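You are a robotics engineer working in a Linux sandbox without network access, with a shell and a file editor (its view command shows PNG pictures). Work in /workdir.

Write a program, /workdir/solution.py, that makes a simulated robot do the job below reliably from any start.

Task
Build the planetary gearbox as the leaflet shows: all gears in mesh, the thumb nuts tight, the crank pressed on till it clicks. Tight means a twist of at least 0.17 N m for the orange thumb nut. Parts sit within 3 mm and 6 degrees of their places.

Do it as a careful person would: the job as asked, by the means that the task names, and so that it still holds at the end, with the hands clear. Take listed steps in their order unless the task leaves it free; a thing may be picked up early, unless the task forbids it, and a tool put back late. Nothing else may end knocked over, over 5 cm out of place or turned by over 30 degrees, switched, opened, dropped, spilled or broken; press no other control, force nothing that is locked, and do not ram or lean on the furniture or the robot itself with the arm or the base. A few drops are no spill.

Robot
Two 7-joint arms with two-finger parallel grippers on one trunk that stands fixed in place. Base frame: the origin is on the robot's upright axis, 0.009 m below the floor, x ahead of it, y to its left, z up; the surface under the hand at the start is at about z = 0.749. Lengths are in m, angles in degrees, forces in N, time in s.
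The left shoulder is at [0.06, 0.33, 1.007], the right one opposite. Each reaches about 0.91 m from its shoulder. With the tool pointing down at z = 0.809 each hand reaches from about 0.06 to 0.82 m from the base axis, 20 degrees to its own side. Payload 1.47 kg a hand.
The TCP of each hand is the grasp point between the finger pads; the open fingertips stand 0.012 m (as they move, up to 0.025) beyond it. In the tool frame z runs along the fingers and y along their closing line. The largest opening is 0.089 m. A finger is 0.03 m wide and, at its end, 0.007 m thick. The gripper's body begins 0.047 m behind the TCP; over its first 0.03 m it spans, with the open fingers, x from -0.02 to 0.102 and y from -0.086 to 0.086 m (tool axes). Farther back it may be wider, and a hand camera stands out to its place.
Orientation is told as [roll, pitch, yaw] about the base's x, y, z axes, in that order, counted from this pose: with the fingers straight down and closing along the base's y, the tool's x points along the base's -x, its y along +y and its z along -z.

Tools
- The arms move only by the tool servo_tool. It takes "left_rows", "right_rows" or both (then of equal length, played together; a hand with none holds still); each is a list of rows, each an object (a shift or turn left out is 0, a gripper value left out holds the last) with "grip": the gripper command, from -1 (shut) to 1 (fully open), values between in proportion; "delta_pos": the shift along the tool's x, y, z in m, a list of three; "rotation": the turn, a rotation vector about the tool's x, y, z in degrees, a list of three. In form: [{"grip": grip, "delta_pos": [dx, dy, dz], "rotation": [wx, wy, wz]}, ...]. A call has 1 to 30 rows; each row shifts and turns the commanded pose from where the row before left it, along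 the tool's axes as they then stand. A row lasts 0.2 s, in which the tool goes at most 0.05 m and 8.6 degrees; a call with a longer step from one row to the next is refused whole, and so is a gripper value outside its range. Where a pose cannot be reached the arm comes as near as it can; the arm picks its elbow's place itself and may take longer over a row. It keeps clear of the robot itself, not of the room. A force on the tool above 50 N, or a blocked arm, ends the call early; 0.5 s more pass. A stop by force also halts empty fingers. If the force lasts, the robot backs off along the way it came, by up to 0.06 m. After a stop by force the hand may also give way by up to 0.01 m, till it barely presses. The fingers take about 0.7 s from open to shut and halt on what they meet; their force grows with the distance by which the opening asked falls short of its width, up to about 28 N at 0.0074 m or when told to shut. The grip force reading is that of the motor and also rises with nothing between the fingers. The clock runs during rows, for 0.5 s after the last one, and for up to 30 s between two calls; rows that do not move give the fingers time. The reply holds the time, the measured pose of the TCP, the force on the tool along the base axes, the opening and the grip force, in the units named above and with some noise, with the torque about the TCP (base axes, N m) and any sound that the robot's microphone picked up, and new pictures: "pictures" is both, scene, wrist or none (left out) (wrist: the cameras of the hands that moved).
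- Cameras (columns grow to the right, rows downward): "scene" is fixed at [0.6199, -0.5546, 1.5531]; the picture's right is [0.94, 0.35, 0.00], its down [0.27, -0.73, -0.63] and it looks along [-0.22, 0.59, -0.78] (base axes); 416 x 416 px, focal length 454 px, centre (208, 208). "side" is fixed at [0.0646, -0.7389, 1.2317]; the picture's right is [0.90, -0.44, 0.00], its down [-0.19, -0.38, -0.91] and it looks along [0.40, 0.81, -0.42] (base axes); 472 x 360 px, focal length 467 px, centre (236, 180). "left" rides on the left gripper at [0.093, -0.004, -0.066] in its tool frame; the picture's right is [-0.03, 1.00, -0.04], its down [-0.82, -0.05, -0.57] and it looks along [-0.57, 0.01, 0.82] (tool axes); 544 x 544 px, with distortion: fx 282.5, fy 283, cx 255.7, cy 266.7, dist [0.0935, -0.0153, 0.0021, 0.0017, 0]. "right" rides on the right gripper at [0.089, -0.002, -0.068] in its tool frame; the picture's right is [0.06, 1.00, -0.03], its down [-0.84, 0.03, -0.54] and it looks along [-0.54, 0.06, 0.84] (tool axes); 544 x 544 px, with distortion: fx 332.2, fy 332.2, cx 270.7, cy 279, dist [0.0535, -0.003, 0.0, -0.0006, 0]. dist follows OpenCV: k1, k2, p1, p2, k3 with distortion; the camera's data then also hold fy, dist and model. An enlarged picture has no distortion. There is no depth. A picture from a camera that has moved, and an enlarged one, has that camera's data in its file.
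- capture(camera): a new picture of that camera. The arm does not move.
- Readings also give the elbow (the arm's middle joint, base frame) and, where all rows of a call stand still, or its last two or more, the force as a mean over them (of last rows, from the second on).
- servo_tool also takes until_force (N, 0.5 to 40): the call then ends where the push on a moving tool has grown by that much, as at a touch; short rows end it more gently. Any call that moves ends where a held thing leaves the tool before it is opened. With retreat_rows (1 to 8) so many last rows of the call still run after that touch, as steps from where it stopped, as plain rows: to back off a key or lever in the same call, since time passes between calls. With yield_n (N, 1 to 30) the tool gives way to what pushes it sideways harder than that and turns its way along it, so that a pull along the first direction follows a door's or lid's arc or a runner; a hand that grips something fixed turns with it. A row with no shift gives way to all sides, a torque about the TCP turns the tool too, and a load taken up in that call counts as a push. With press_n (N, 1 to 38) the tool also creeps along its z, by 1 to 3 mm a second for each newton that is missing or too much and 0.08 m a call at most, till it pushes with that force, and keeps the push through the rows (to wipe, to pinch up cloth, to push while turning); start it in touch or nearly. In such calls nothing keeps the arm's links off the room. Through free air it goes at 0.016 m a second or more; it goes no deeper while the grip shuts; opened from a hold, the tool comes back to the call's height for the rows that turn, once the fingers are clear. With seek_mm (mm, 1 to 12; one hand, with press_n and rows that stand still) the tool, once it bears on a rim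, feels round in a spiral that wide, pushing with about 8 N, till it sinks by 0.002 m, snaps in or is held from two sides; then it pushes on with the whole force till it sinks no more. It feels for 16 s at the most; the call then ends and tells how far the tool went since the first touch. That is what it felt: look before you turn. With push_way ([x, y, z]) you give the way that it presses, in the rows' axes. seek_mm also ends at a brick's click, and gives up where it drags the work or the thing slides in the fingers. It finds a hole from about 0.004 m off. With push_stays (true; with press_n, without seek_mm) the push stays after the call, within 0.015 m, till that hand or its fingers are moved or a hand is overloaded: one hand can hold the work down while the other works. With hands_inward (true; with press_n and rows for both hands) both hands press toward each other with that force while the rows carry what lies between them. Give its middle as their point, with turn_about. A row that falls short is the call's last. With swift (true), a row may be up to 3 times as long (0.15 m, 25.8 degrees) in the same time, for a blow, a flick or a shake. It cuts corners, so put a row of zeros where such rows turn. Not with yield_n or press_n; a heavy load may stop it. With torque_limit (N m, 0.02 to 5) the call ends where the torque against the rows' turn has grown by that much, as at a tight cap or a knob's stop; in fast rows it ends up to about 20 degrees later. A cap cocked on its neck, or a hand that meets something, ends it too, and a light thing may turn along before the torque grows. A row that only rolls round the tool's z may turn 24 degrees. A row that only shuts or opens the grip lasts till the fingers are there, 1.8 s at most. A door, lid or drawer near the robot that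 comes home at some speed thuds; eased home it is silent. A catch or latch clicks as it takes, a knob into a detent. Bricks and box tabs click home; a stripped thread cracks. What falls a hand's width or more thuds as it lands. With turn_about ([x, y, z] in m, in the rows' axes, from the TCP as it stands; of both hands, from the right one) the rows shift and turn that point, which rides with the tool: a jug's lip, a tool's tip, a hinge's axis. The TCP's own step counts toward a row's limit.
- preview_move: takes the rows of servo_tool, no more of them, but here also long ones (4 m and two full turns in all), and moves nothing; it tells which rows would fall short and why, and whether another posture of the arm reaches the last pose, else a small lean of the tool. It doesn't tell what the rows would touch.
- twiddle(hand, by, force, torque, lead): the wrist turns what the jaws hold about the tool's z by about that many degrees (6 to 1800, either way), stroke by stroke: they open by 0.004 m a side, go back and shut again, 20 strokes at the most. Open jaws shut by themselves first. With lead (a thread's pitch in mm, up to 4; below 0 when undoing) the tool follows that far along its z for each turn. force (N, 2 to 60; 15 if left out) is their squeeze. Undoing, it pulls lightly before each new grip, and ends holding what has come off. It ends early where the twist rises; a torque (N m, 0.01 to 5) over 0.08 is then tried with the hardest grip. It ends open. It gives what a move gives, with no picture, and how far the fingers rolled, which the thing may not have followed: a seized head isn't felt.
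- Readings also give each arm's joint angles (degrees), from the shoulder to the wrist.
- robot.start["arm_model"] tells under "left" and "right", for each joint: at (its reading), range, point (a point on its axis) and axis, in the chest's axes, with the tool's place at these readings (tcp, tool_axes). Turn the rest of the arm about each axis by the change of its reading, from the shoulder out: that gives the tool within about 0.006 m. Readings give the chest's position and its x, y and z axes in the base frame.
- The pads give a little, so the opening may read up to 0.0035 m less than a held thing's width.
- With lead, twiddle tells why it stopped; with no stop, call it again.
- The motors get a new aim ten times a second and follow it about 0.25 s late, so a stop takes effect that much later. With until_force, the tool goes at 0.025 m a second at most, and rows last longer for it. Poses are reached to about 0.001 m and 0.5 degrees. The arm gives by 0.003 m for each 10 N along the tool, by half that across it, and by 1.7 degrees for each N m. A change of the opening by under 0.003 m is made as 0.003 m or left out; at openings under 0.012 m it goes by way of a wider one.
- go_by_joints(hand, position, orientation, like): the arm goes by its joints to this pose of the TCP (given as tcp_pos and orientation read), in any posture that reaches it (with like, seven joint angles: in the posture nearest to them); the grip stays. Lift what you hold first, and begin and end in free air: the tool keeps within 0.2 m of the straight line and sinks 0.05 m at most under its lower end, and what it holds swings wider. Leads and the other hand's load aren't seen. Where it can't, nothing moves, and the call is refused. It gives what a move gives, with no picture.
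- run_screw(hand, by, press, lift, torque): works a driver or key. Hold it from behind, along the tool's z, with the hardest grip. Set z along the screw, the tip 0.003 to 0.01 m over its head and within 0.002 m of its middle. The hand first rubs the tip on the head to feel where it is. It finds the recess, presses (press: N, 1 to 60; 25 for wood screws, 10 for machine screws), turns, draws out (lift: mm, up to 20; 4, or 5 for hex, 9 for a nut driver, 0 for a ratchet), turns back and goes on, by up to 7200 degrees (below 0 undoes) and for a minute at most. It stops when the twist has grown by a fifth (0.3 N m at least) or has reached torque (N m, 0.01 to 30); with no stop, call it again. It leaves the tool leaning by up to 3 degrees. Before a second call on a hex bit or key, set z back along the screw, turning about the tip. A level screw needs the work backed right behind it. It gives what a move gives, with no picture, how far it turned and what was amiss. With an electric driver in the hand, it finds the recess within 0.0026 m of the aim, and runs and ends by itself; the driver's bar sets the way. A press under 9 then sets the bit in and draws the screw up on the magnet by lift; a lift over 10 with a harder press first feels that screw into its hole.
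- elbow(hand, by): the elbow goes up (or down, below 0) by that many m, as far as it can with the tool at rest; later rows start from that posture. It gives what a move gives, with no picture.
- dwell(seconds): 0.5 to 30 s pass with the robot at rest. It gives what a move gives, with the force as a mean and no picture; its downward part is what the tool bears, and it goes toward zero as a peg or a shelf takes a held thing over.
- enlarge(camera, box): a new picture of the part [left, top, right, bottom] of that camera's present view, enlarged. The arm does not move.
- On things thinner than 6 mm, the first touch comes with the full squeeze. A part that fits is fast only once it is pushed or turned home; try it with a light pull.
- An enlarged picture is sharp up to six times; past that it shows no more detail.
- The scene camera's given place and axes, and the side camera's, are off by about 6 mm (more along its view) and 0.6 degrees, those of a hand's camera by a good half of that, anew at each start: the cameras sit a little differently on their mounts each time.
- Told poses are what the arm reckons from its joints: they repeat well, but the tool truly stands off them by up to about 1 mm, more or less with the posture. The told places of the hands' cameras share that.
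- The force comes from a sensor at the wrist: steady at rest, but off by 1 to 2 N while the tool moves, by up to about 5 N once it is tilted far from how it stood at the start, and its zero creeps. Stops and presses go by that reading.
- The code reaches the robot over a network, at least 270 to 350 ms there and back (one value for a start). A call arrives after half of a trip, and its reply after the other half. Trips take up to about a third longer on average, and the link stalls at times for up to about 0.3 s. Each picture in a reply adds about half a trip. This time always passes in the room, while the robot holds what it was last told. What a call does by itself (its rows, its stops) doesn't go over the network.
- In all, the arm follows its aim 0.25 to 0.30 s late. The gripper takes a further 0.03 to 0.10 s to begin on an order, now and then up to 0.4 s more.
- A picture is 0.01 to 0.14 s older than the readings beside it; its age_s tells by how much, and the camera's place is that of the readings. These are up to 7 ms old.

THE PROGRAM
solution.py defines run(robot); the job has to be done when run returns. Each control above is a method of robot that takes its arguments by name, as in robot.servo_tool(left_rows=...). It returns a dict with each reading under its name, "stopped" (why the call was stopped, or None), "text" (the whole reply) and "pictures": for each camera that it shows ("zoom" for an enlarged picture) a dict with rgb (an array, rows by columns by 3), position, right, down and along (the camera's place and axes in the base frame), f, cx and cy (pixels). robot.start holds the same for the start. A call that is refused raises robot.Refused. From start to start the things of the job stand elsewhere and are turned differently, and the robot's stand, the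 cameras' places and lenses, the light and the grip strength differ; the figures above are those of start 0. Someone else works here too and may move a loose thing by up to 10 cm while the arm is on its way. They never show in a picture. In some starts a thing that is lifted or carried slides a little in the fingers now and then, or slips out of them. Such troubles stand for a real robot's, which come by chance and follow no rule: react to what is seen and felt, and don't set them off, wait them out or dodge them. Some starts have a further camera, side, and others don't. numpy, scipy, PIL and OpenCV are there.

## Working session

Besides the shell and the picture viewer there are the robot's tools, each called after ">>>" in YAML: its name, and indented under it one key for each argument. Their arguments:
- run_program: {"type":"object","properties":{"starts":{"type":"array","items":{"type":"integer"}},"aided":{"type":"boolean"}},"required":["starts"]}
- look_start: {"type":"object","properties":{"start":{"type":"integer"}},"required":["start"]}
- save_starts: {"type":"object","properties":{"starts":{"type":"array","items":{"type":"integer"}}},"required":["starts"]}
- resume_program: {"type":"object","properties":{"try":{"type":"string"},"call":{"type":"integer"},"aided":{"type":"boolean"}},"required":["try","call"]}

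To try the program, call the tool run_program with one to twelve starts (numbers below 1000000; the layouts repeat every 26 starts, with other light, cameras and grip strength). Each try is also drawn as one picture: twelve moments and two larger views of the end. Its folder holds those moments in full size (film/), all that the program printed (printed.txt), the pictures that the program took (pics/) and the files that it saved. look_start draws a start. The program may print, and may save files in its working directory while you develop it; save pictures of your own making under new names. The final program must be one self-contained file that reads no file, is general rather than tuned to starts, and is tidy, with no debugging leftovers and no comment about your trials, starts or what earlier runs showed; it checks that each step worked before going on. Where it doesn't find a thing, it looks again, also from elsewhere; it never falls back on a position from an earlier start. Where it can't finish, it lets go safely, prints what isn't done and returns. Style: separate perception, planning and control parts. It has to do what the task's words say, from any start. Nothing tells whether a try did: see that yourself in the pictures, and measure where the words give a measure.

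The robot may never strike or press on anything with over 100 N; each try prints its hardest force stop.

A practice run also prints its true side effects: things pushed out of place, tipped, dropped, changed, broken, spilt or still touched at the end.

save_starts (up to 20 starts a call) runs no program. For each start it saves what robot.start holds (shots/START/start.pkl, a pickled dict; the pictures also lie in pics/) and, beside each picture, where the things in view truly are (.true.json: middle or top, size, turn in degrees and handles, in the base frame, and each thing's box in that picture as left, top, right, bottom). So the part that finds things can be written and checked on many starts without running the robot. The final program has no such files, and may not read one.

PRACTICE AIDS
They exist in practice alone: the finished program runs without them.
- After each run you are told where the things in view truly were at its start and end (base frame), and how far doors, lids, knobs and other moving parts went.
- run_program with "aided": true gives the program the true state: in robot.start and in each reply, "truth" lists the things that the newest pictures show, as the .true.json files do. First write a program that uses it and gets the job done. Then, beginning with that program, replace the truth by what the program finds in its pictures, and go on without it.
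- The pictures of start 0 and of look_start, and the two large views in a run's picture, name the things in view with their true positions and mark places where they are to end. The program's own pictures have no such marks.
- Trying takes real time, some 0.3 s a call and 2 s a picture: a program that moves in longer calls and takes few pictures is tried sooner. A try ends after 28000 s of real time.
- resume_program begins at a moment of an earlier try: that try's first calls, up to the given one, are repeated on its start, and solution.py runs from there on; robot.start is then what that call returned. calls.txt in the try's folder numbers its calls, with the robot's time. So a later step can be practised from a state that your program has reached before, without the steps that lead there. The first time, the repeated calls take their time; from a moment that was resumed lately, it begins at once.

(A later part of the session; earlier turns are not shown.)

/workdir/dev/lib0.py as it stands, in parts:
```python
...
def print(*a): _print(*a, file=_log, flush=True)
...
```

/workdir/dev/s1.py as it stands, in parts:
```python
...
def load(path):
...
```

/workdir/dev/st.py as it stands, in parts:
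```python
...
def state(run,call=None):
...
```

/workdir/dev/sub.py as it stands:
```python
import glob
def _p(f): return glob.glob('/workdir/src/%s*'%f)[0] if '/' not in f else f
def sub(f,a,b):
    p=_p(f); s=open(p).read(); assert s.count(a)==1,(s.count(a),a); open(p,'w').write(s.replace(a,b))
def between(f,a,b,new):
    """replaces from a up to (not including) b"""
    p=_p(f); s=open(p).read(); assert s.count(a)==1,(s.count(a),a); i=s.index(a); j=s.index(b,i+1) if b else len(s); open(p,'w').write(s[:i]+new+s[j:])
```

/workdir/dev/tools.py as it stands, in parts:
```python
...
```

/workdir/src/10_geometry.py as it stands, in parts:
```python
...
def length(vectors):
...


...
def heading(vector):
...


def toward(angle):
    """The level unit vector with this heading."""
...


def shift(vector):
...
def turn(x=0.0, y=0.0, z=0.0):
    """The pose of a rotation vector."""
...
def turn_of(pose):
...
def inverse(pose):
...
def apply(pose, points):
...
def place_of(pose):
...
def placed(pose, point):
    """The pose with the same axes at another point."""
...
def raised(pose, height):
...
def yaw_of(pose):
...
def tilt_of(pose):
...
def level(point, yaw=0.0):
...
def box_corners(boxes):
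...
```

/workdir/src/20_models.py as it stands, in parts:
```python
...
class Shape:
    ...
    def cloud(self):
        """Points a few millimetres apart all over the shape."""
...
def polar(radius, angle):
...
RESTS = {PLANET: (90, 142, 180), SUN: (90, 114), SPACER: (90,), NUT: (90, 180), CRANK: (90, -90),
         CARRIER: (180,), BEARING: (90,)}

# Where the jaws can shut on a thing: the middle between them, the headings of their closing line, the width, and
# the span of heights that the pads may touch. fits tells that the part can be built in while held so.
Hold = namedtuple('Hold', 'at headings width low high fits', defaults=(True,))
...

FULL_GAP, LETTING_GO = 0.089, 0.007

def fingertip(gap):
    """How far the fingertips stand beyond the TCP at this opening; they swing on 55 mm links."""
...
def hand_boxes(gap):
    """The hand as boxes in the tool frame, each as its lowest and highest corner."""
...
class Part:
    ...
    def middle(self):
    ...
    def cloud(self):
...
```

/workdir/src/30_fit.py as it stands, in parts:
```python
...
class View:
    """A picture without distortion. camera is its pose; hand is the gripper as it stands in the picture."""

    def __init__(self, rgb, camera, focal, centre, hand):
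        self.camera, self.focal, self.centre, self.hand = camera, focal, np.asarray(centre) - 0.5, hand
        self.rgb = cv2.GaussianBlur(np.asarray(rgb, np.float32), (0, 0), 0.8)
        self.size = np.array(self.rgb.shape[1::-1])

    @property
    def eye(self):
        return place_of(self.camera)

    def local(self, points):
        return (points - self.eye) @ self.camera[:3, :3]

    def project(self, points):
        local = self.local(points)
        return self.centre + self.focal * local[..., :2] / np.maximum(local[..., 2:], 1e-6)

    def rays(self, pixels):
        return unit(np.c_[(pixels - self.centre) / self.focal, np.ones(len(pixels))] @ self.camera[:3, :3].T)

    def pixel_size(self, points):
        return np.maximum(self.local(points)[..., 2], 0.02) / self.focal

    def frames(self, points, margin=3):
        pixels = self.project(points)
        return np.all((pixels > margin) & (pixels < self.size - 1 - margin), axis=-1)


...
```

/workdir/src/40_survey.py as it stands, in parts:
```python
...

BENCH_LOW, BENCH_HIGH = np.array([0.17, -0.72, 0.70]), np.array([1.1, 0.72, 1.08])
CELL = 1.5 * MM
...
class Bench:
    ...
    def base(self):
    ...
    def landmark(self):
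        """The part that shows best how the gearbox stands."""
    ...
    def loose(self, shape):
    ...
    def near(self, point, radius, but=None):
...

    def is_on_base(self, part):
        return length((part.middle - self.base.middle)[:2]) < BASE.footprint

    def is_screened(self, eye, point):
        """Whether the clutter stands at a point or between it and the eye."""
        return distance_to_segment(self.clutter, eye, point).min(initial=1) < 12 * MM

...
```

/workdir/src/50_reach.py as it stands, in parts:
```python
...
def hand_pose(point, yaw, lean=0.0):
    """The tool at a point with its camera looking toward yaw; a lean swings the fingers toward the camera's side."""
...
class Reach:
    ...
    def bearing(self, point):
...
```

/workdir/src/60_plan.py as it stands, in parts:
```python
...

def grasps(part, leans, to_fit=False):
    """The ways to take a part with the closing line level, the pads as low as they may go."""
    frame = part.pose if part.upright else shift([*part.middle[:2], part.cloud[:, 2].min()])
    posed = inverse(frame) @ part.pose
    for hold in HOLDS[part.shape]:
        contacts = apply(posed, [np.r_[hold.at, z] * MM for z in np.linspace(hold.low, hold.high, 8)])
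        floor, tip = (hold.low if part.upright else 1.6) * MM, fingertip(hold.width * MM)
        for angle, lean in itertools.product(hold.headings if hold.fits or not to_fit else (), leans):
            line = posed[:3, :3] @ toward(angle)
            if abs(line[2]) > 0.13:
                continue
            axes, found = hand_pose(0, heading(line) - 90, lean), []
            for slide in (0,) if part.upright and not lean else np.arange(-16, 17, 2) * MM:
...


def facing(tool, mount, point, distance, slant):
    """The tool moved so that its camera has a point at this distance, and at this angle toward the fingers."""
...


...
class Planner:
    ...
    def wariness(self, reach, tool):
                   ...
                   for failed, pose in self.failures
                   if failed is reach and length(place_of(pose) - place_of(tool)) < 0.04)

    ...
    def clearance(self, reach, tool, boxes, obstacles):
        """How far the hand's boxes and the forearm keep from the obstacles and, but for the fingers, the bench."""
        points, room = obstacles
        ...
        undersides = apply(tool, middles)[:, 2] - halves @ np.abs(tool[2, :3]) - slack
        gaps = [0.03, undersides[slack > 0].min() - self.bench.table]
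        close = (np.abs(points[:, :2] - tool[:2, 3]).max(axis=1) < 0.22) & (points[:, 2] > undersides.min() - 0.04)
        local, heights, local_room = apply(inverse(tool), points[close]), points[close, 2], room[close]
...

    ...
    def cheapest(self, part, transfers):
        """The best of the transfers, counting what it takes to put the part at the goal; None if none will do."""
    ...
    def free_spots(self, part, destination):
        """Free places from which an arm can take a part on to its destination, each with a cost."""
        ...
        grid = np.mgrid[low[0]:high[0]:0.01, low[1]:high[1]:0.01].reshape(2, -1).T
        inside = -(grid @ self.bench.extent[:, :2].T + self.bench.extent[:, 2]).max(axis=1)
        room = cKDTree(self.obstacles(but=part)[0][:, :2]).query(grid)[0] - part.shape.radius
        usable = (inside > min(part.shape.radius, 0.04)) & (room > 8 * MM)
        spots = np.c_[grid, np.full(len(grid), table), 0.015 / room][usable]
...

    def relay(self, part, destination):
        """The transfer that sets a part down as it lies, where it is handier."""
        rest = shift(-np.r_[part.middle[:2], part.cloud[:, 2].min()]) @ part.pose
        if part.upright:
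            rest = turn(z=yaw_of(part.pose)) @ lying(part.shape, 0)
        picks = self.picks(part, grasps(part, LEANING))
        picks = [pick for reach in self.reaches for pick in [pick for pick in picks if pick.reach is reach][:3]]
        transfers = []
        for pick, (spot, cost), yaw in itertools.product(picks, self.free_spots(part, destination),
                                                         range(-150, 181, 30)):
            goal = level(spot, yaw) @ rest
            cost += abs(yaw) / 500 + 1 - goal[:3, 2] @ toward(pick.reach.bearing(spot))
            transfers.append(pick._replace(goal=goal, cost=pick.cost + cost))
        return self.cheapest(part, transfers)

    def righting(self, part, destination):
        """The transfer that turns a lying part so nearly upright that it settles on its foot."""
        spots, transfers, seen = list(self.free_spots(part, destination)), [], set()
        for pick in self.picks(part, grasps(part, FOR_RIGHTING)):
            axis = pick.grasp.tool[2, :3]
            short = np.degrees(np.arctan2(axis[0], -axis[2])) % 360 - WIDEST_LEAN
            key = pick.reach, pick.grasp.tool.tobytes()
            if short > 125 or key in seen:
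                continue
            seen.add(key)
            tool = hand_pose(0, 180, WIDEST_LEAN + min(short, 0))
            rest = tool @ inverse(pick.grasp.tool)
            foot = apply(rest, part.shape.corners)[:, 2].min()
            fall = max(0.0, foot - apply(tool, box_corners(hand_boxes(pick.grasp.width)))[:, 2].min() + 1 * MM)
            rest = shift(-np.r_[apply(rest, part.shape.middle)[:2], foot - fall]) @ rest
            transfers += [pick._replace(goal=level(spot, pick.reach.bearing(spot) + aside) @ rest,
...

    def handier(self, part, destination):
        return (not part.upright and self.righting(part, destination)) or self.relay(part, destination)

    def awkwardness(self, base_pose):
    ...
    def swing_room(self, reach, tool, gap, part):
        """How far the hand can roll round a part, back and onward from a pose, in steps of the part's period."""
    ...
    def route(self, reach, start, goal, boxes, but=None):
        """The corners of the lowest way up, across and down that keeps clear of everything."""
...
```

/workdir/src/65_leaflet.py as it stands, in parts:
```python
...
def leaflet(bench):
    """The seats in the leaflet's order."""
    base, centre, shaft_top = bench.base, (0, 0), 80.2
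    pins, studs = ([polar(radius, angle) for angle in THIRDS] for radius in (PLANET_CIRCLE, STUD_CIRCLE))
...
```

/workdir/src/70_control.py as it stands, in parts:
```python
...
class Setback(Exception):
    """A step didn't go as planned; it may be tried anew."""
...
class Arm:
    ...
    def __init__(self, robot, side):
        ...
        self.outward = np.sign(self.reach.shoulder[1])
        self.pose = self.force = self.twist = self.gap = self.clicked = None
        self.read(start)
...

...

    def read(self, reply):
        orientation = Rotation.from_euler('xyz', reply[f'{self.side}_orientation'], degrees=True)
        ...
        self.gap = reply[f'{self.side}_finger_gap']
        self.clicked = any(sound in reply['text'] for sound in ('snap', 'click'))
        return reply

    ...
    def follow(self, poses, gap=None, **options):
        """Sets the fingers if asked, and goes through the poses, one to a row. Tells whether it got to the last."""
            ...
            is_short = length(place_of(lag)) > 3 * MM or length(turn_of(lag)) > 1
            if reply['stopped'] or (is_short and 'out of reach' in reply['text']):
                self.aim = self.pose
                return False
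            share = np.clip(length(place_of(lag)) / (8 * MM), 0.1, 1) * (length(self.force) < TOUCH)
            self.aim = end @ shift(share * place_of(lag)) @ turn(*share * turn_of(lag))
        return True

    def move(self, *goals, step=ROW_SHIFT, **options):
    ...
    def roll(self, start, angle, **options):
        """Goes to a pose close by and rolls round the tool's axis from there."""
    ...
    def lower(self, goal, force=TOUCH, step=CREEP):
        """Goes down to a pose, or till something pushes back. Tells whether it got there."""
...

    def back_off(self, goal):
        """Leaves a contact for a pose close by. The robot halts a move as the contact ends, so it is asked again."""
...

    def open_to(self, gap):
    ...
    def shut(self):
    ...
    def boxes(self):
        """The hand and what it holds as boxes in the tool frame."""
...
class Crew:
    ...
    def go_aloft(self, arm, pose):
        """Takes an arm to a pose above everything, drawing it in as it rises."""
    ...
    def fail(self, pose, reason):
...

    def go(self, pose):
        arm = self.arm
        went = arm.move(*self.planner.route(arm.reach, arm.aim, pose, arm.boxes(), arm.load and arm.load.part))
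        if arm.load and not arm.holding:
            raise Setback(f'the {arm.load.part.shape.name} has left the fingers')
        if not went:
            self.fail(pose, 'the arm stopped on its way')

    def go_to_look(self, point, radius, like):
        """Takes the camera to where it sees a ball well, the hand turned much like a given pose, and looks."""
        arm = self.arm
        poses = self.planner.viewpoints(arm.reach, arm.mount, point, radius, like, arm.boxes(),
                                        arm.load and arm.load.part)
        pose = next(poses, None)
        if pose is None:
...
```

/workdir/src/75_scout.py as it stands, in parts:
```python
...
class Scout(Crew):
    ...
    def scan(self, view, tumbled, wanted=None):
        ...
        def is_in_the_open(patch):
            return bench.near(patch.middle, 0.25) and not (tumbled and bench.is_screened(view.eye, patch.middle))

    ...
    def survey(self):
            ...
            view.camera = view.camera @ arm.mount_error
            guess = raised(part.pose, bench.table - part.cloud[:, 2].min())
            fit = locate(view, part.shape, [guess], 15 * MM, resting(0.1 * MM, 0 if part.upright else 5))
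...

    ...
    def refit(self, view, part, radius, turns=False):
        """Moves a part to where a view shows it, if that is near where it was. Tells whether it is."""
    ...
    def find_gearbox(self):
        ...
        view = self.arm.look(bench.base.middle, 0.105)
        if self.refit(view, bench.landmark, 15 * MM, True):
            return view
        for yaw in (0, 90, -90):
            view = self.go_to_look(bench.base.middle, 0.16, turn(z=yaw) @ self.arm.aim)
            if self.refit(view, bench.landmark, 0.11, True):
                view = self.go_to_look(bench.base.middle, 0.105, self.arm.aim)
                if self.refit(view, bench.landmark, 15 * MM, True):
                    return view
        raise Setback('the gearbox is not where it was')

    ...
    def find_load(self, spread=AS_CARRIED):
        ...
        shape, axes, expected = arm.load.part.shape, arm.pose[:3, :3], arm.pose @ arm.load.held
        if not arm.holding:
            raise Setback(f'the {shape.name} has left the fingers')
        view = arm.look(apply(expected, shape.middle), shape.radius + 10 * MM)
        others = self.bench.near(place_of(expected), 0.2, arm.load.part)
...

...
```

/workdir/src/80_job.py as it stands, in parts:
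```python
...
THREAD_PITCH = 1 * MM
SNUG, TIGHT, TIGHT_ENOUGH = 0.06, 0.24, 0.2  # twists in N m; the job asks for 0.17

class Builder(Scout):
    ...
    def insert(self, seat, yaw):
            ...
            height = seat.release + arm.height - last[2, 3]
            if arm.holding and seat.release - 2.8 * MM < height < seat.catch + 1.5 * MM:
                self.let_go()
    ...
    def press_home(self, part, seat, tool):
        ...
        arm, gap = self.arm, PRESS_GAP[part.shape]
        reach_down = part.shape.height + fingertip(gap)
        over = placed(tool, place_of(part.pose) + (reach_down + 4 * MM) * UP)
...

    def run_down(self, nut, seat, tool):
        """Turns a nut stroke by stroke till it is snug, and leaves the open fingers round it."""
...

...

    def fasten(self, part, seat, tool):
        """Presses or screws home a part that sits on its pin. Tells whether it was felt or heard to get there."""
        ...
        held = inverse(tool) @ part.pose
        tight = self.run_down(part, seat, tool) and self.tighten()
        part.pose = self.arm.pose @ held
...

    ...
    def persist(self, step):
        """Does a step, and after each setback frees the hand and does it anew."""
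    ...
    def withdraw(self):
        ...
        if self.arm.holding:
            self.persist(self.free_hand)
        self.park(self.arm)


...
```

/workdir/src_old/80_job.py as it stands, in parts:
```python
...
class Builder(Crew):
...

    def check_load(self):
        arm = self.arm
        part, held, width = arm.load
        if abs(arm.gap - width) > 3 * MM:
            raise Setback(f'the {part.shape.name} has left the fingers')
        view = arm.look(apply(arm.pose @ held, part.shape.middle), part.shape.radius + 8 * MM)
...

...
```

```bash
cd /workdir && cp -r src /tmp/src_031 && cat > /tmp/e1.py <<'E'
exec(open('/workdir/dev/sub.py').read())
# ---- models
between('20',"# Where the jaws can shut on a thing","FULL_GAP, LETTING_GO",'''
def both_ways(*headings):
    return [toward(angle + half_turn) for half_turn in (0, 180) for angle in headings]


# Where the jaws can shut on a thing: the middle between them, the directions of their closing line, the width, and
# the span of heights that the pads may touch. fits tells that the part can be built in while held so.
Hold = namedtuple('Hold', 'at lines width low high fits', defaults=(True,))
ANY_WAY, BETWEEN_TEETH, END_TO_END = both_ways(*range(0, 180, 15)), both_ways(*range(15, 180, 30)), (UP, -UP)
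AXIS = (0, 0)
HOLDS = {
    BASE: [Hold(AXIS, ANY_WAY, 7.6, 20, 38)],
    BEARING: [Hold(AXIS, ANY_WAY, 22, 1.6, 7), Hold(AXIS, END_TO_END, 7, 3.5, 3.5, False)],
    CARRIER: [Hold(polar(33, angle), both_ways(angle + 90), 20, 2, 9.4) for angle in THIRDS],
    RING: [Hold(polar(56.5, lug + angle), both_ways(lug + angle), 13, low, 24)
           for lug in THIRDS for angle in (30, 40, 60, 80, 90) for low in (12.5, 19)],
    PLANET: [Hold(AXIS, ANY_WAY, 18, 17.6, 25), Hold(AXIS, BETWEEN_TEETH, 40, 2, 14, False),
             Hold(AXIS, END_TO_END, 25, 12.5, 12.5, False)],
    SUN: [Hold(AXIS, ANY_WAY, 16, 19.8, 27.8), Hold(AXIS, BETWEEN_TEETH, 40, 2, 16, False),
          Hold(AXIS, ANY_WAY, 7.6, 32, 52, False)],
    SPACER: [Hold(AXIS, ANY_WAY, 15, 4, 18), Hold(AXIS, END_TO_END, 18, 9, 9, False)],
    BRIDGE: [Hold(polar(34, angle), both_ways(angle + 90), 18, 1.8, 9.2) for angle in THIRDS],
    NUT: [Hold(AXIS, BETWEEN_TEETH, 24.3, 4, 12), Hold(AXIS, ANY_WAY, 24.6, 4, 12, False),
          Hold(AXIS, END_TO_END, 13, 6.5, 6.5, False)],
    CRANK: [Hold(AXIS, both_ways(90), 20, 3, 14), Hold((17.75, 0), both_ways(0), 55.5, 1.6, 14, False),
            Hold((38, 0), ANY_WAY, 14.2, 15, 28, False), Hold(AXIS, END_TO_END, 14, 7, 7, False)],
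}

''')
sub('20',"CARRIER: (180,), BEARING: (90,)}\n\n\n","CARRIER: (180,), BEARING: (90,)}\n\n\n")
# ---- plan
between('60',"def grasps(part","def facing(",'''def grasps_over(floor, posed, hold, leans, slides):
    """The ways to shut the jaws on a hold with their closing line level and their tips just at a floor.
    posed is the part's pose above the plane from which the floor is counted."""
    contacts = apply(posed, [np.r_[hold.at, z] * MM for z in np.linspace(hold.low, hold.high, 8)])
    tip, lines = fingertip(hold.width * MM), np.array(hold.lines) @ posed[:3, :3].T
    for yaw, lean in itertools.product(heading(lines[np.abs(lines[:, 2]) < 0.135]) - 90, leans):
        axes, found = hand_pose(0, yaw, lean), []
        for slide in slides if lean or tilt_of(posed) > 1 else (0,):
            point = contacts.mean(axis=0) + slide * toward(yaw)
            point[2] = floor + 15 * MM * abs(axes[2, 0])
            tool = placed(axes, point - tip * axes[:3, 2])
            local = apply(inverse(tool), contacts)
            bite = np.minimum(15 * MM - np.abs(local[:, 0]), tip - local[:, 2]).max()
            if bite > 2.5 * MM:
                found.append(Grasp(inverse(posed) @ tool, hold.width * MM, 4 * MM / bite + abs(lean) / 50))
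        yield from sorted(found, key=lambda grasp: grasp.cost)[:None if tilt_of(posed) > 1 else 1]


def grasps(part, leans, to_fit=False, shallow=False):
    """The ways to take a part: square to it unless it is much tilted, and square to the bench unless it is level.
    The pads go as low as they may, or, if shallow grasps are asked for as well, less far."""
    tilt, slides = tilt_of(part.pose), np.arange(-16, 17, 4 if shallow else 2) * MM
    on_floor = shift(-np.r_[part.middle[:2], part.bottom]) @ part.pose
    for hold, short in itertools.product(HOLDS[part.shape], np.array([0, 2.5, 6, 10, 15, 20] if shallow else [0])):
        if tilt < 50 and (hold.fits or not to_fit):
            yield from grasps_over((hold.low + short) * MM, np.eye(4), hold, leans, slides)
        if tilt > 8 and not to_fit:
            yield from grasps_over((1.6 + short) * MM, on_floor, hold, leans, slides)


def poised(shape, attitude, grasp):
    """The pose over the origin in which to let go of a part that is turned and held so, as low as the fingers
    allow; and how far the part then falls."""
    foot = apply(attitude, shape.corners)[:, 2].min()
    fingers = apply(attitude @ grasp.tool, box_corners(hand_boxes(grasp.width)))[:, 2].min() - 1 * MM
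    return shift(-np.r_[apply(attitude, shape.middle)[:2], min(foot, fingers)]) @ attitude, max(foot - fingers, 0.0)


''')
sub('60',"length(place_of(pose) - place_of(tool)) < 0.04)","length((place_of(pose) - place_of(tool))[:2]) < 0.03)")
sub('60','''keep from the obstacles and, but for the fingers, the bench."""''','''keep from the obstacles and the bench; fingers may skim it."""''')
sub('60','''        gaps = [0.03, undersides[slack > 0].min() - self.bench.table]
''','''        gaps = [0.03 * (undersides.min() > self.bench.table), undersides[slack > 0].min() - self.bench.table]
''')
between('60',"    def relay(self","    def handier(",'''    def relay(self, part, destination):
        """The transfer that sets a part down where it is handier: upright if it is nearly so, else as it lies."""
        attitude = turn(z=yaw_of(part.pose)) if tilt_of(part.pose) < 50 else part.pose
        picks = self.picks(part, grasps(part, LEANING, shallow=self.bench.is_astray(part)))
        spots, transfers = list(self.free_spots(part, destination)), []
        for pick in [pick for reach in self.reaches for pick in [pick for pick in picks if pick.reach is reach][:4]]:
            rest, fall = poised(part.shape, attitude, pick.grasp)
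            for (spot, cost), yaw in itertools.product(spots, range(-150, 181, 30)):
                goal = level(spot, yaw) @ rest
                cost += abs(yaw) / 500 + fall / (3 * MM) + 1 - goal[:3, 2] @ toward(pick.reach.bearing(spot))
                transfers.append(pick._replace(goal=goal, cost=pick.cost + cost))
        return self.cheapest(part, transfers)

    def righting(self, part, destination):
        """The transfer that turns a lying part so nearly upright that it settles on its foot."""
        spots, transfers = list(self.free_spots(part, destination)), []
        crosswise = [grasp for grasp in grasps(part, FOR_RIGHTING) if abs(grasp.tool[2, 1]) < 0.5]
        picks = {(pick.reach, pick.grasp.tool.tobytes()): pick for pick in reversed(self.picks(part, crosswise))}
        for pick in picks.values():
            axis = pick.grasp.tool[2, :3]
            short = np.degrees(np.arctan2(axis[0], -axis[2])) % 360 - WIDEST_LEAN
            tool = hand_pose(0, 180, WIDEST_LEAN + min(short, 0))
            rest, fall = poised(part.shape, tool @ inverse(pick.grasp.tool), pick.grasp)
            if short < 125 and fall < 8 * MM:
                transfers += [pick._replace(goal=level(spot, pick.reach.bearing(spot) + aside) @ rest,
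                                            cost=pick.cost + cost + max(short, 0) / 20 + fall / (3 * MM))
                              for (spot, cost), aside in itertools.product(spots, (0, -12, 12))]
        return self.cheapest(part, transfers)

''')
sub('60','''        return (not part.upright and self.righting(part, destination)) or self.relay(part, destination)
''','''        lies_free = not part.upright and not self.bench.is_astray(part)
        return (lies_free and self.righting(part, destination)) or self.relay(part, destination)
''')
sub('20','''    @property
    def upright(self):''','''    @property
    def bottom(self):
        return apply(self.pose, self.shape.corners)[:, 2].min()

    @property
    def upright(self):''')
# ---- survey
sub('40',"np.array([0.17, -0.72, 0.70]), np.array([1.1, 0.72, 1.08])","np.array([0.12, -0.86, 0.70]), np.array([1.14, 0.86, 1.08])")
between('40',"    def is_on_base(","    def is_screened(",'''    def is_astray(self, part):
        """Whether a loose part lies on the gearbox or leans on it."""
        return part is not self.base and length((part.cloud - self.base.middle)[:, :2]).min() < BASE.footprint - 2 * MM

    def margin(self, points):
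        """How far points lie inside the area over which the kit was laid out."""
        return -(points[..., :2] @ self.extent[:, :2].T + self.extent[:, 2]).max(axis=-1)

''')
sub('60','''        inside = -(grid @ self.bench.extent[:, :2].T + self.bench.extent[:, 2]).max(axis=1)
''','')
sub('60',"(inside > min","(self.bench.margin(grid) > min")
sub('75',"guess = raised(part.pose, bench.table - part.cloud[:, 2].min())","guess = raised(part.pose, bench.table - part.bottom)")
sub('75',"return bench.near(patch.middle, 0.25) and not","return bench.margin(patch.middle) > -0.3 and not")
E
python3 /tmp/e1.py; cat > dev/g2.py <<'E'
exec(open('/workdir/dev/st.py').read())
b,pl,V,F=state('030_start4')
c=b.loose(CRANK)[0]; t=time.time()
tr=pl.handier(c,b.base.middle+0.07*UP); print(time.time()-t)
print(tr.cost,tr.grasp.width,tr.goal.round(2),(c.pose@tr.grasp.tool).round(2))
c.pose=tr.goal
tr=pl.handier(c,b.base.middle+0.07*UP); print(time.time()-t)
print(tr.cost,tr.grasp.width,tr.goal.round(2),(c.pose@tr.grasp.tool).round(2))
E
python3 dev/g2.py
```

```text
3.512006998062134
2.7676242292145523 0.014199999999999999 [[ 0.49 -0.8   0.35  0.52]
 [ 0.87  0.46 -0.16  0.1 ]
 [-0.03  0.39  0.92  0.75]
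 [ 0.    0.    0.    1.  ]] [[ 0.19  0.98 -0.03  0.57]
 [ 0.97 -0.19 -0.17  0.05]
 [-0.17  0.   -0.98  0.77]
 [ 0.    0.    0.    1.  ]]
8.651164770126343
3.790304064905681 0.0555 [[ 0.49 -0.87  0.    0.48]
 [ 0.87  0.49  0.    0.15]
 [ 0.    0.    1.    0.75]
 [ 0.    0.    0.    1.  ]] [[ 0.87 -0.49 -0.    0.53]
 [-0.49 -0.87 -0.    0.11]
 [-0.    0.   -1.    0.77]
 [ 0.    0.    0.    1.  ]]
```

```bash
cd /workdir && cat > /tmp/e2.py <<'E'
exec(open('/workdir/dev/sub.py').read())
between('20',"# Where the jaws can shut on a thing","FULL_GAP, LETTING_GO",'''# Where the jaws can shut on a thing: the middle between them, the directions of their closing line, the width, and
# the span of heights that the pads may touch. A hold with a drawback serves only for moving a part about.
Hold = namedtuple('Hold', 'at lines width low high drawback', defaults=(0,))
ANY_WAY, BETWEEN_TEETH, END_TO_END = both_ways(*range(0, 180, 15)), both_ways(*range(15, 180, 30)), (UP, -UP)
AXIS = (0, 0)
HOLDS = {
    BASE: [Hold(AXIS, ANY_WAY, 7.6, 20, 38)],
    BEARING: [Hold(AXIS, ANY_WAY, 22, 1.6, 7), Hold(AXIS, END_TO_END, 7, 3.5, 3.5, 1)],
    CARRIER: [Hold(polar(33, angle), both_ways(angle + 90), 20, 2, 9.4) for angle in THIRDS],
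    RING: [Hold(polar(56.5, lug + angle), both_ways(lug + angle), 13, low, 24)
           for lug in THIRDS for angle in (30, 40, 60, 80, 90) for low in (12.5, 19)],
    PLANET: [Hold(AXIS, ANY_WAY, 18, 17.6, 25), Hold(AXIS, BETWEEN_TEETH, 40, 2, 14, 0.1),
             Hold(AXIS, END_TO_END, 25, 12.5, 12.5, 1)],
    SUN: [Hold(AXIS, ANY_WAY, 16, 19.8, 27.8), Hold(AXIS, BETWEEN_TEETH, 40, 2, 16, 0.1),
          Hold(AXIS, ANY_WAY, 7.6, 32, 52, 1)],
    SPACER: [Hold(AXIS, ANY_WAY, 15, 4, 18), Hold(AXIS, END_TO_END, 18, 9, 9, 1)],
    BRIDGE: [Hold(polar(34, angle), both_ways(angle + 90), 18, 1.8, 9.2) for angle in THIRDS],
    NUT: [Hold(AXIS, BETWEEN_TEETH, 24.3, 4, 12), Hold(AXIS, ANY_WAY, 24.6, 4, 12, 0.3),
          Hold(AXIS, END_TO_END, 13, 6.5, 6.5, 1)],
    CRANK: [Hold(AXIS, both_ways(90), 20, 3, 14), Hold((17.75, 0), both_ways(0), 55.5, 1.6, 14, 0.1),
            Hold((38, 0), ANY_WAY, 14.2, 15, 28, 2), Hold(AXIS, END_TO_END, 14, 7, 7, 1)],
}

''')
sub('60','''                found.append(Grasp(inverse(posed) @ tool, hold.width * MM, 4 * MM / bite + abs(lean) / 50))
''','''                cost = hold.drawback + 4 * MM / bite + abs(lean) / 50
                found.append(Grasp(inverse(posed) @ tool, hold.width * MM, cost))
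''')
sub('60',"if tilt < 50 and (hold.fits or not to_fit):","if tilt < 50 and not (to_fit and hold.drawback):")
sub('65',"base, centre, shaft_top = bench.base, (0, 0), 80.2","base, shaft_top = bench.base, 80.2")
p='/workdir/src/65_leaflet.py'; s=open(p).read(); open(p,'w').write(s.replace(', centre, ',', AXIS, '))
# ---- control
sub('70',"self.pose = self.force = self.twist = self.gap = self.clicked = None","self.pose = self.force = self.twist = self.gap = self.clicked = self.is_wound_up = None")
sub('70','''        self.clicked = any(''','''        self.is_wound_up = abs(reply[f'{self.side}_joint angles'][2]) > 70
        self.clicked = any(''')
sub('70','''            if reply['stopped'] or (is_short and 'out of reach' in reply['text']):
                self.aim = self.pose
                return False
''','''            if reply['stopped'] or (is_short and 'out of reach' in reply['text']):
                self.aim = self.pose
                self.check_load()
                return False
''')
sub('70','''            self.aim = end @ shift(share * place_of(lag)) @ turn(*share * turn_of(lag))
''','''            self.aim = end @ shift(share * place_of(lag)) @ turn(*share * turn_of(lag))
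            self.check_load()
''')
sub('70','''    def read(self, reply):''','''    def check_load(self):
        if self.load and not self.holding:
            raise Setback(f'the {self.load.part.shape.name} has left the fingers')

    def read(self, reply):''')
sub('70','''    def back_off(self, goal):''','''    def straighten(self):
        """Takes the arm, whose hand is straight ahead of the shoulder, to the posture with no joint wound up."""
        orientation = Rotation.from_matrix((self.pose @ FINGERS_DOWN)[:3, :3]).as_euler('xyz', degrees=True)
        try:
            self.read(self.robot.go_by_joints(hand=self.side, position=place_of(self.pose).tolist(),
                                              orientation=orientation.tolist(), like=[0, 0, 0, 90, 0, 90, 0]))
        except self.robot.Refused:
            self.read(self.robot.elbow(hand=self.side, by=0.2))
        self.aim = self.pose

    def back_off(self, goal):''')
between('70',"    def go(self, pose):","    def go_to_look",'''    def go(self, pose):
        """Takes the hand to a pose by a clear route. If the joints have wound up, it undoes that and goes on."""
        arm = self.arm
        for _ in range(2):
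            if arm.is_wound_up:
                self.go_aloft(arm, hand_pose([0.53, arm.reach.shoulder[1], ALOFT], 180))
                arm.straighten()
            went = arm.move(*self.planner.route(arm.reach, arm.aim, pose, arm.boxes(), arm.load and arm.load.part))
            if not arm.is_wound_up:
                break
        if not went:
            self.fail(pose, 'the arm stopped on its way')

''')
sub('75','''        if not arm.holding:
            raise Setback(f'the {shape.name} has left the fingers')
''','')
sub('80','''        if not arm.holding:
            raise Setback(f'the {part.shape.name} has left the fingers')
''','')
sub('80',"if arm.holding and seat.release - 2.8","if seat.release - 2.8")
sub('80','''            self.persist(self.free_hand)
''','''            self.persist(self.free_hand)
        self.arm.load = None
''')
# ---- gearbox view
sub('75','''        if self.refit(view, bench.landmark, 15 * MM, True):
            return view
        for yaw in (0, 90, -90):
            view = self.go_to_look(bench.base.middle, 0.16, turn(z=yaw) @ self.arm.aim)
            if self.refit(view, bench.landmark, 0.11, True):
                view = self.go_to_look(bench.base.middle, 0.105, self.arm.aim)
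                if self.refit(view, bench.landmark, 15 * MM, True):
                    return view
''','''        for yaw in (0, 90, -90, 90):
            if view.frames(bench.landmark.cloud).mean() < 0.6 or yaw:
                view = self.go_to_look(bench.base.middle, 0.105, self.arm.aim)
            if self.refit(view, bench.landmark, 15 * MM, True):
                return view
            self.refit(self.go_to_look(bench.base.middle, 0.16, turn(z=yaw) @ self.arm.aim), bench.landmark, 0.11, True)
''')
# ---- press, nuts
sub('80',"reach_down = part.shape.height + fingertip(gap)","reach_down = HOLDS[part.shape][0].high * MM + fingertip(gap)")
sub('80',"SNUG, TIGHT, TIGHT_ENOUGH = 0.06, 0.24, 0.2","SNUG, TIGHT, TIGHT_ENOUGH = 0.1, 0.23, 0.2")
between('80',"    def run_down(self","    def fasten(",'''    def screw_on(self, nut, seat, tool):
        """Turns a nut down stroke by stroke, and tightens it where it gets snug. Tells whether it is tight."""
        arm, gap = self.arm, (HOLDS[NUT][0].width + 9) * MM
        back, onward = self.planner.swing_room(arm.reach, tool, gap, nut)
        stroke, way = max(onward - back, NUT.period), nut.pose[2, 3] - seat.point[2]
        angle = descent = 0
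        arm.lower(tool, 4, step=5 * MM)
        for _ in range(0, 12 * 360, stroke):
            start = raised(tool, -min(descent, way))
            arm.roll(start @ turn(z=angle), back - angle, gap=gap)
            free = arm.roll(raised(start, -1.2 * THREAD_PITCH) @ turn(z=back), stroke, gap=0.0,
                            torque_limit=SNUG if descent > way - 2 * THREAD_PITCH else 1.5 * SNUG)
            turned_by = (yaw_of(start @ turn(z=back)) - yaw_of(arm.pose) + 15) % 360 - 15
            angle, descent = back + turned_by, descent + THREAD_PITCH * turned_by / 360
            if not free:
                run_up = NUT.period * min(3, round(turned_by / NUT.period))
                arm.roll(arm.aim, -run_up, gap=gap)
                if self.tighten():
                    return True
                angle = back + (yaw_of(start @ turn(z=back)) - yaw_of(arm.pose) + 30) % 360 - 30
        arm.open_to(gap)
        return False

    def tighten(self):
        """Turns a nut on in small steps, as long as the twist keeps growing, and tells whether it got tight. Before
        the whole gearbox begins to turn along, the hand bears down on it."""
        arm = self.arm
        gap, slack, twists = arm.gap, arm.twist, [0.0] * 4
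        arm.shut()
        for step in range(24):
            arm.follow([raised(arm.aim, -3 * MM * (step == 13)) @ turn(z=3)])
            twists = twists[1:] + [arm.twist - slack]
            if np.mean(twists) > TIGHT or (step > 10 and np.mean(twists) < SNUG / 2):
                break
        arm.open_to(gap)
        return np.mean(twists) - (arm.twist - slack) / 2 > TIGHT_ENOUGH

''')
sub('80',"tight = self.run_down(part, seat, tool) and self.tighten()","tight = self.screw_on(part, seat, tool)")
E
python3 /tmp/e2.py; python3 dev/show.py 030_start3 281-287 027_start3 183-186
```

```text
(no output)
```

View /workdir/v/a.png

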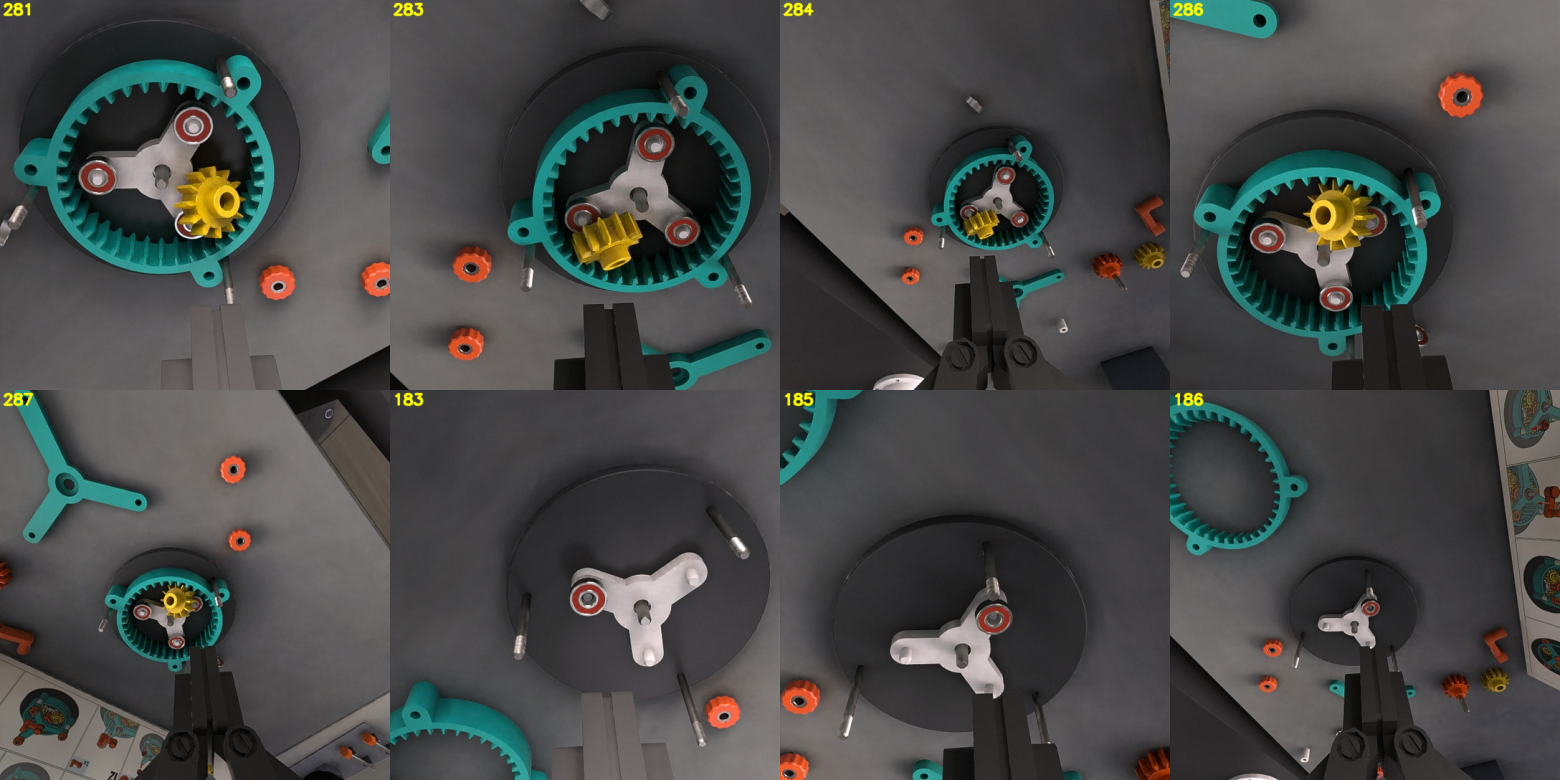

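```bash
cd /workdir && c=$(grep "CHECKPOINT.*seat 5" runs/030_start3/log.txt | awk '{print $3}'); d=$(grep "CHECKPOINT.*seat 6" runs/030_start3/log.txt | awk '{print $3}'); W=170 dev/L 030_3 $c $((d+1)); python3 dev/show.py 030_start3 $c-$d
```

```text
252 CHECKPOINT 252 seat 5 wall 435
252 PLACE seat:ring gear[476.3 -28.3 14.2]
252 FETCH seat:ring gear[476.3 -28.3 14.2]
252 PICK ring gear(441.4 175.8 0.0 y100.3 t0.0) T(L c0.5 open27 goal(476.3 -28.3 14.2 y48.7 t0.0)) (441.4 175.8 0.0 y100.3 t0.0)
252 PARK right
253 r 21 [300.3 -499.7 373.2] [0. 0.1 -149.9] F [0.3 -0.1 0.7] g14.8
253 FIND_PART ring gear(441.4 175.8 0.0 y100.3 t0.0) (451.5 120.2 37.6 y10.3 t0.0)
254 l 11 [457.7 177.1 142.9] [-0.1 0.1 -169.8] F [-0.2 -0.1 0.6] g15.6
255 fit ring gear (441.7 177.1 0.1 y101.3 t0.0) d [0.4 1.3 0.1] dy1.0 s0.63
256 l 1 [458. 177.4 143.8] [-0.1 0.1 -169.8] F [0.5 -0.3 0.2] g26.9
257 l 4 [452.9 121.4 64.1] [-0.3 0. -168.7] F [0.4 -0.4 0.3] g26.9
258 l 6 uf4 [453.5 121.5 37.1] [-0.2 0. -168.7] F [0.4 -0.4 0.4] g26.9
259 l 1 [453.6 121.4 37.5] [-0.2 0. -168.7] F [0.5 -0.4 0.5] g12.9
259 FIND_LOAD [0. 0. 0. 0.5 0.5 4.]
260 fit ring gear (441.7 177.0 0.3 y101.4 t0.1) d [-0.1 0.2 0.] dy0.1 s0.63
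260 fit ring gear (441.7 177.0 0.3 y101.4 t0.1) d [-0.1 0.2 0.] dy0.1 s0.63
260 fit ring gear (441.7 177.0 0.3 y101.4 t0.1) d [2.6 -0.7 3.] dy0.1 s0.63
260 fit ring gear (437.9 178.3 -4.3 y100.9 t0.4) d [1.6 -0.3 1.4] dy-0.4 s0.13
260 INSERT seat:ring gear[476.3 -28.3 14.2] 48.6956
261 l 11 [439.8 -72.1 142.] [-0.3 -0.1 138.4] F [1. 0. -0.9] g12.9
261 FIND_LOAD
262 fit ring gear (476.4 -29.0 104.4 y48.6 t0.1) d [-0.8 -0.4 -0.6] dy-0.0 s0.70
262 FIND_GEARBOX
263 fit gearbox base (474.9 -27.2 -0.4 y48.9 t0.0) d [-1.3 1. -0.] dy0.3 s0.74
263 fit planet carrier (475.4 -27.5 15.2 y47.3 t0.0) d [2.5 0.5 0.] dy-2.6 s0.77
264 l 7 uf5 [438. -70.8 116.1] [0. 0. 139.] F [0.3 -0.3 -0.4] g12.9
265 l 29 uf2.2 [437.8 -70.7 81.7] [-0.1 0. 138.9] F [0.3 -0.6 -0.6] g12.9
266 l 28 uf2.2 [438.2 -71.1 51.5] [-0.2 0. 139.] F [0.5 -0.3 0.2] g12.9 @28: TOUCH
266 SUNK 0.2
266 LET_GO
267 l 1 [438.2 -71.2 51.5] [-0.2 0. 138.9] F [0.6 -0.5 0.3] g19.9
267 INSPECT ring gear(475.2 -27.4 14.4 y49.2 t0.1)
269 l 4 [485. -36.6 153.6] [-0.1 -0.1 138.9] F [0.4 -0.6 0.1] g19.9
270 fit [268, 270] ring gear (475.2 -27.7 14.5 y49.2 t0.2) d [-0. -0.4 0.1] dy-0.0 s0.60
270 SEATED ring gear [0.3 -0.5 0.3] t0.2
271 CHECKPOINT 271 seat 6 wall 484
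271 PLACE seat:planet gear[440.6 -20.1 26.1]
271 FETCH seat:planet gear[440.6 -20.1 26.1]
271 PICK planet gear(485.6 344.2 -0.0 y13.9 t0.0) T(L c0.8 open32 goal(440.6 -20.1 26.1 y22.3 t0.0)) (485.6 344.2 -0.0 y13.9 t0.0)
271 FIND_PART planet gear(485.6 344.2 -0.0 y13.9 t0.0) (485.6 344.2 42.8 y-1.1 t0.0)
272 l 10 [442.6 344.2 111.4] [0.2 0.1 178.9] F [0.2 -0.3 0.1] g19.9
```

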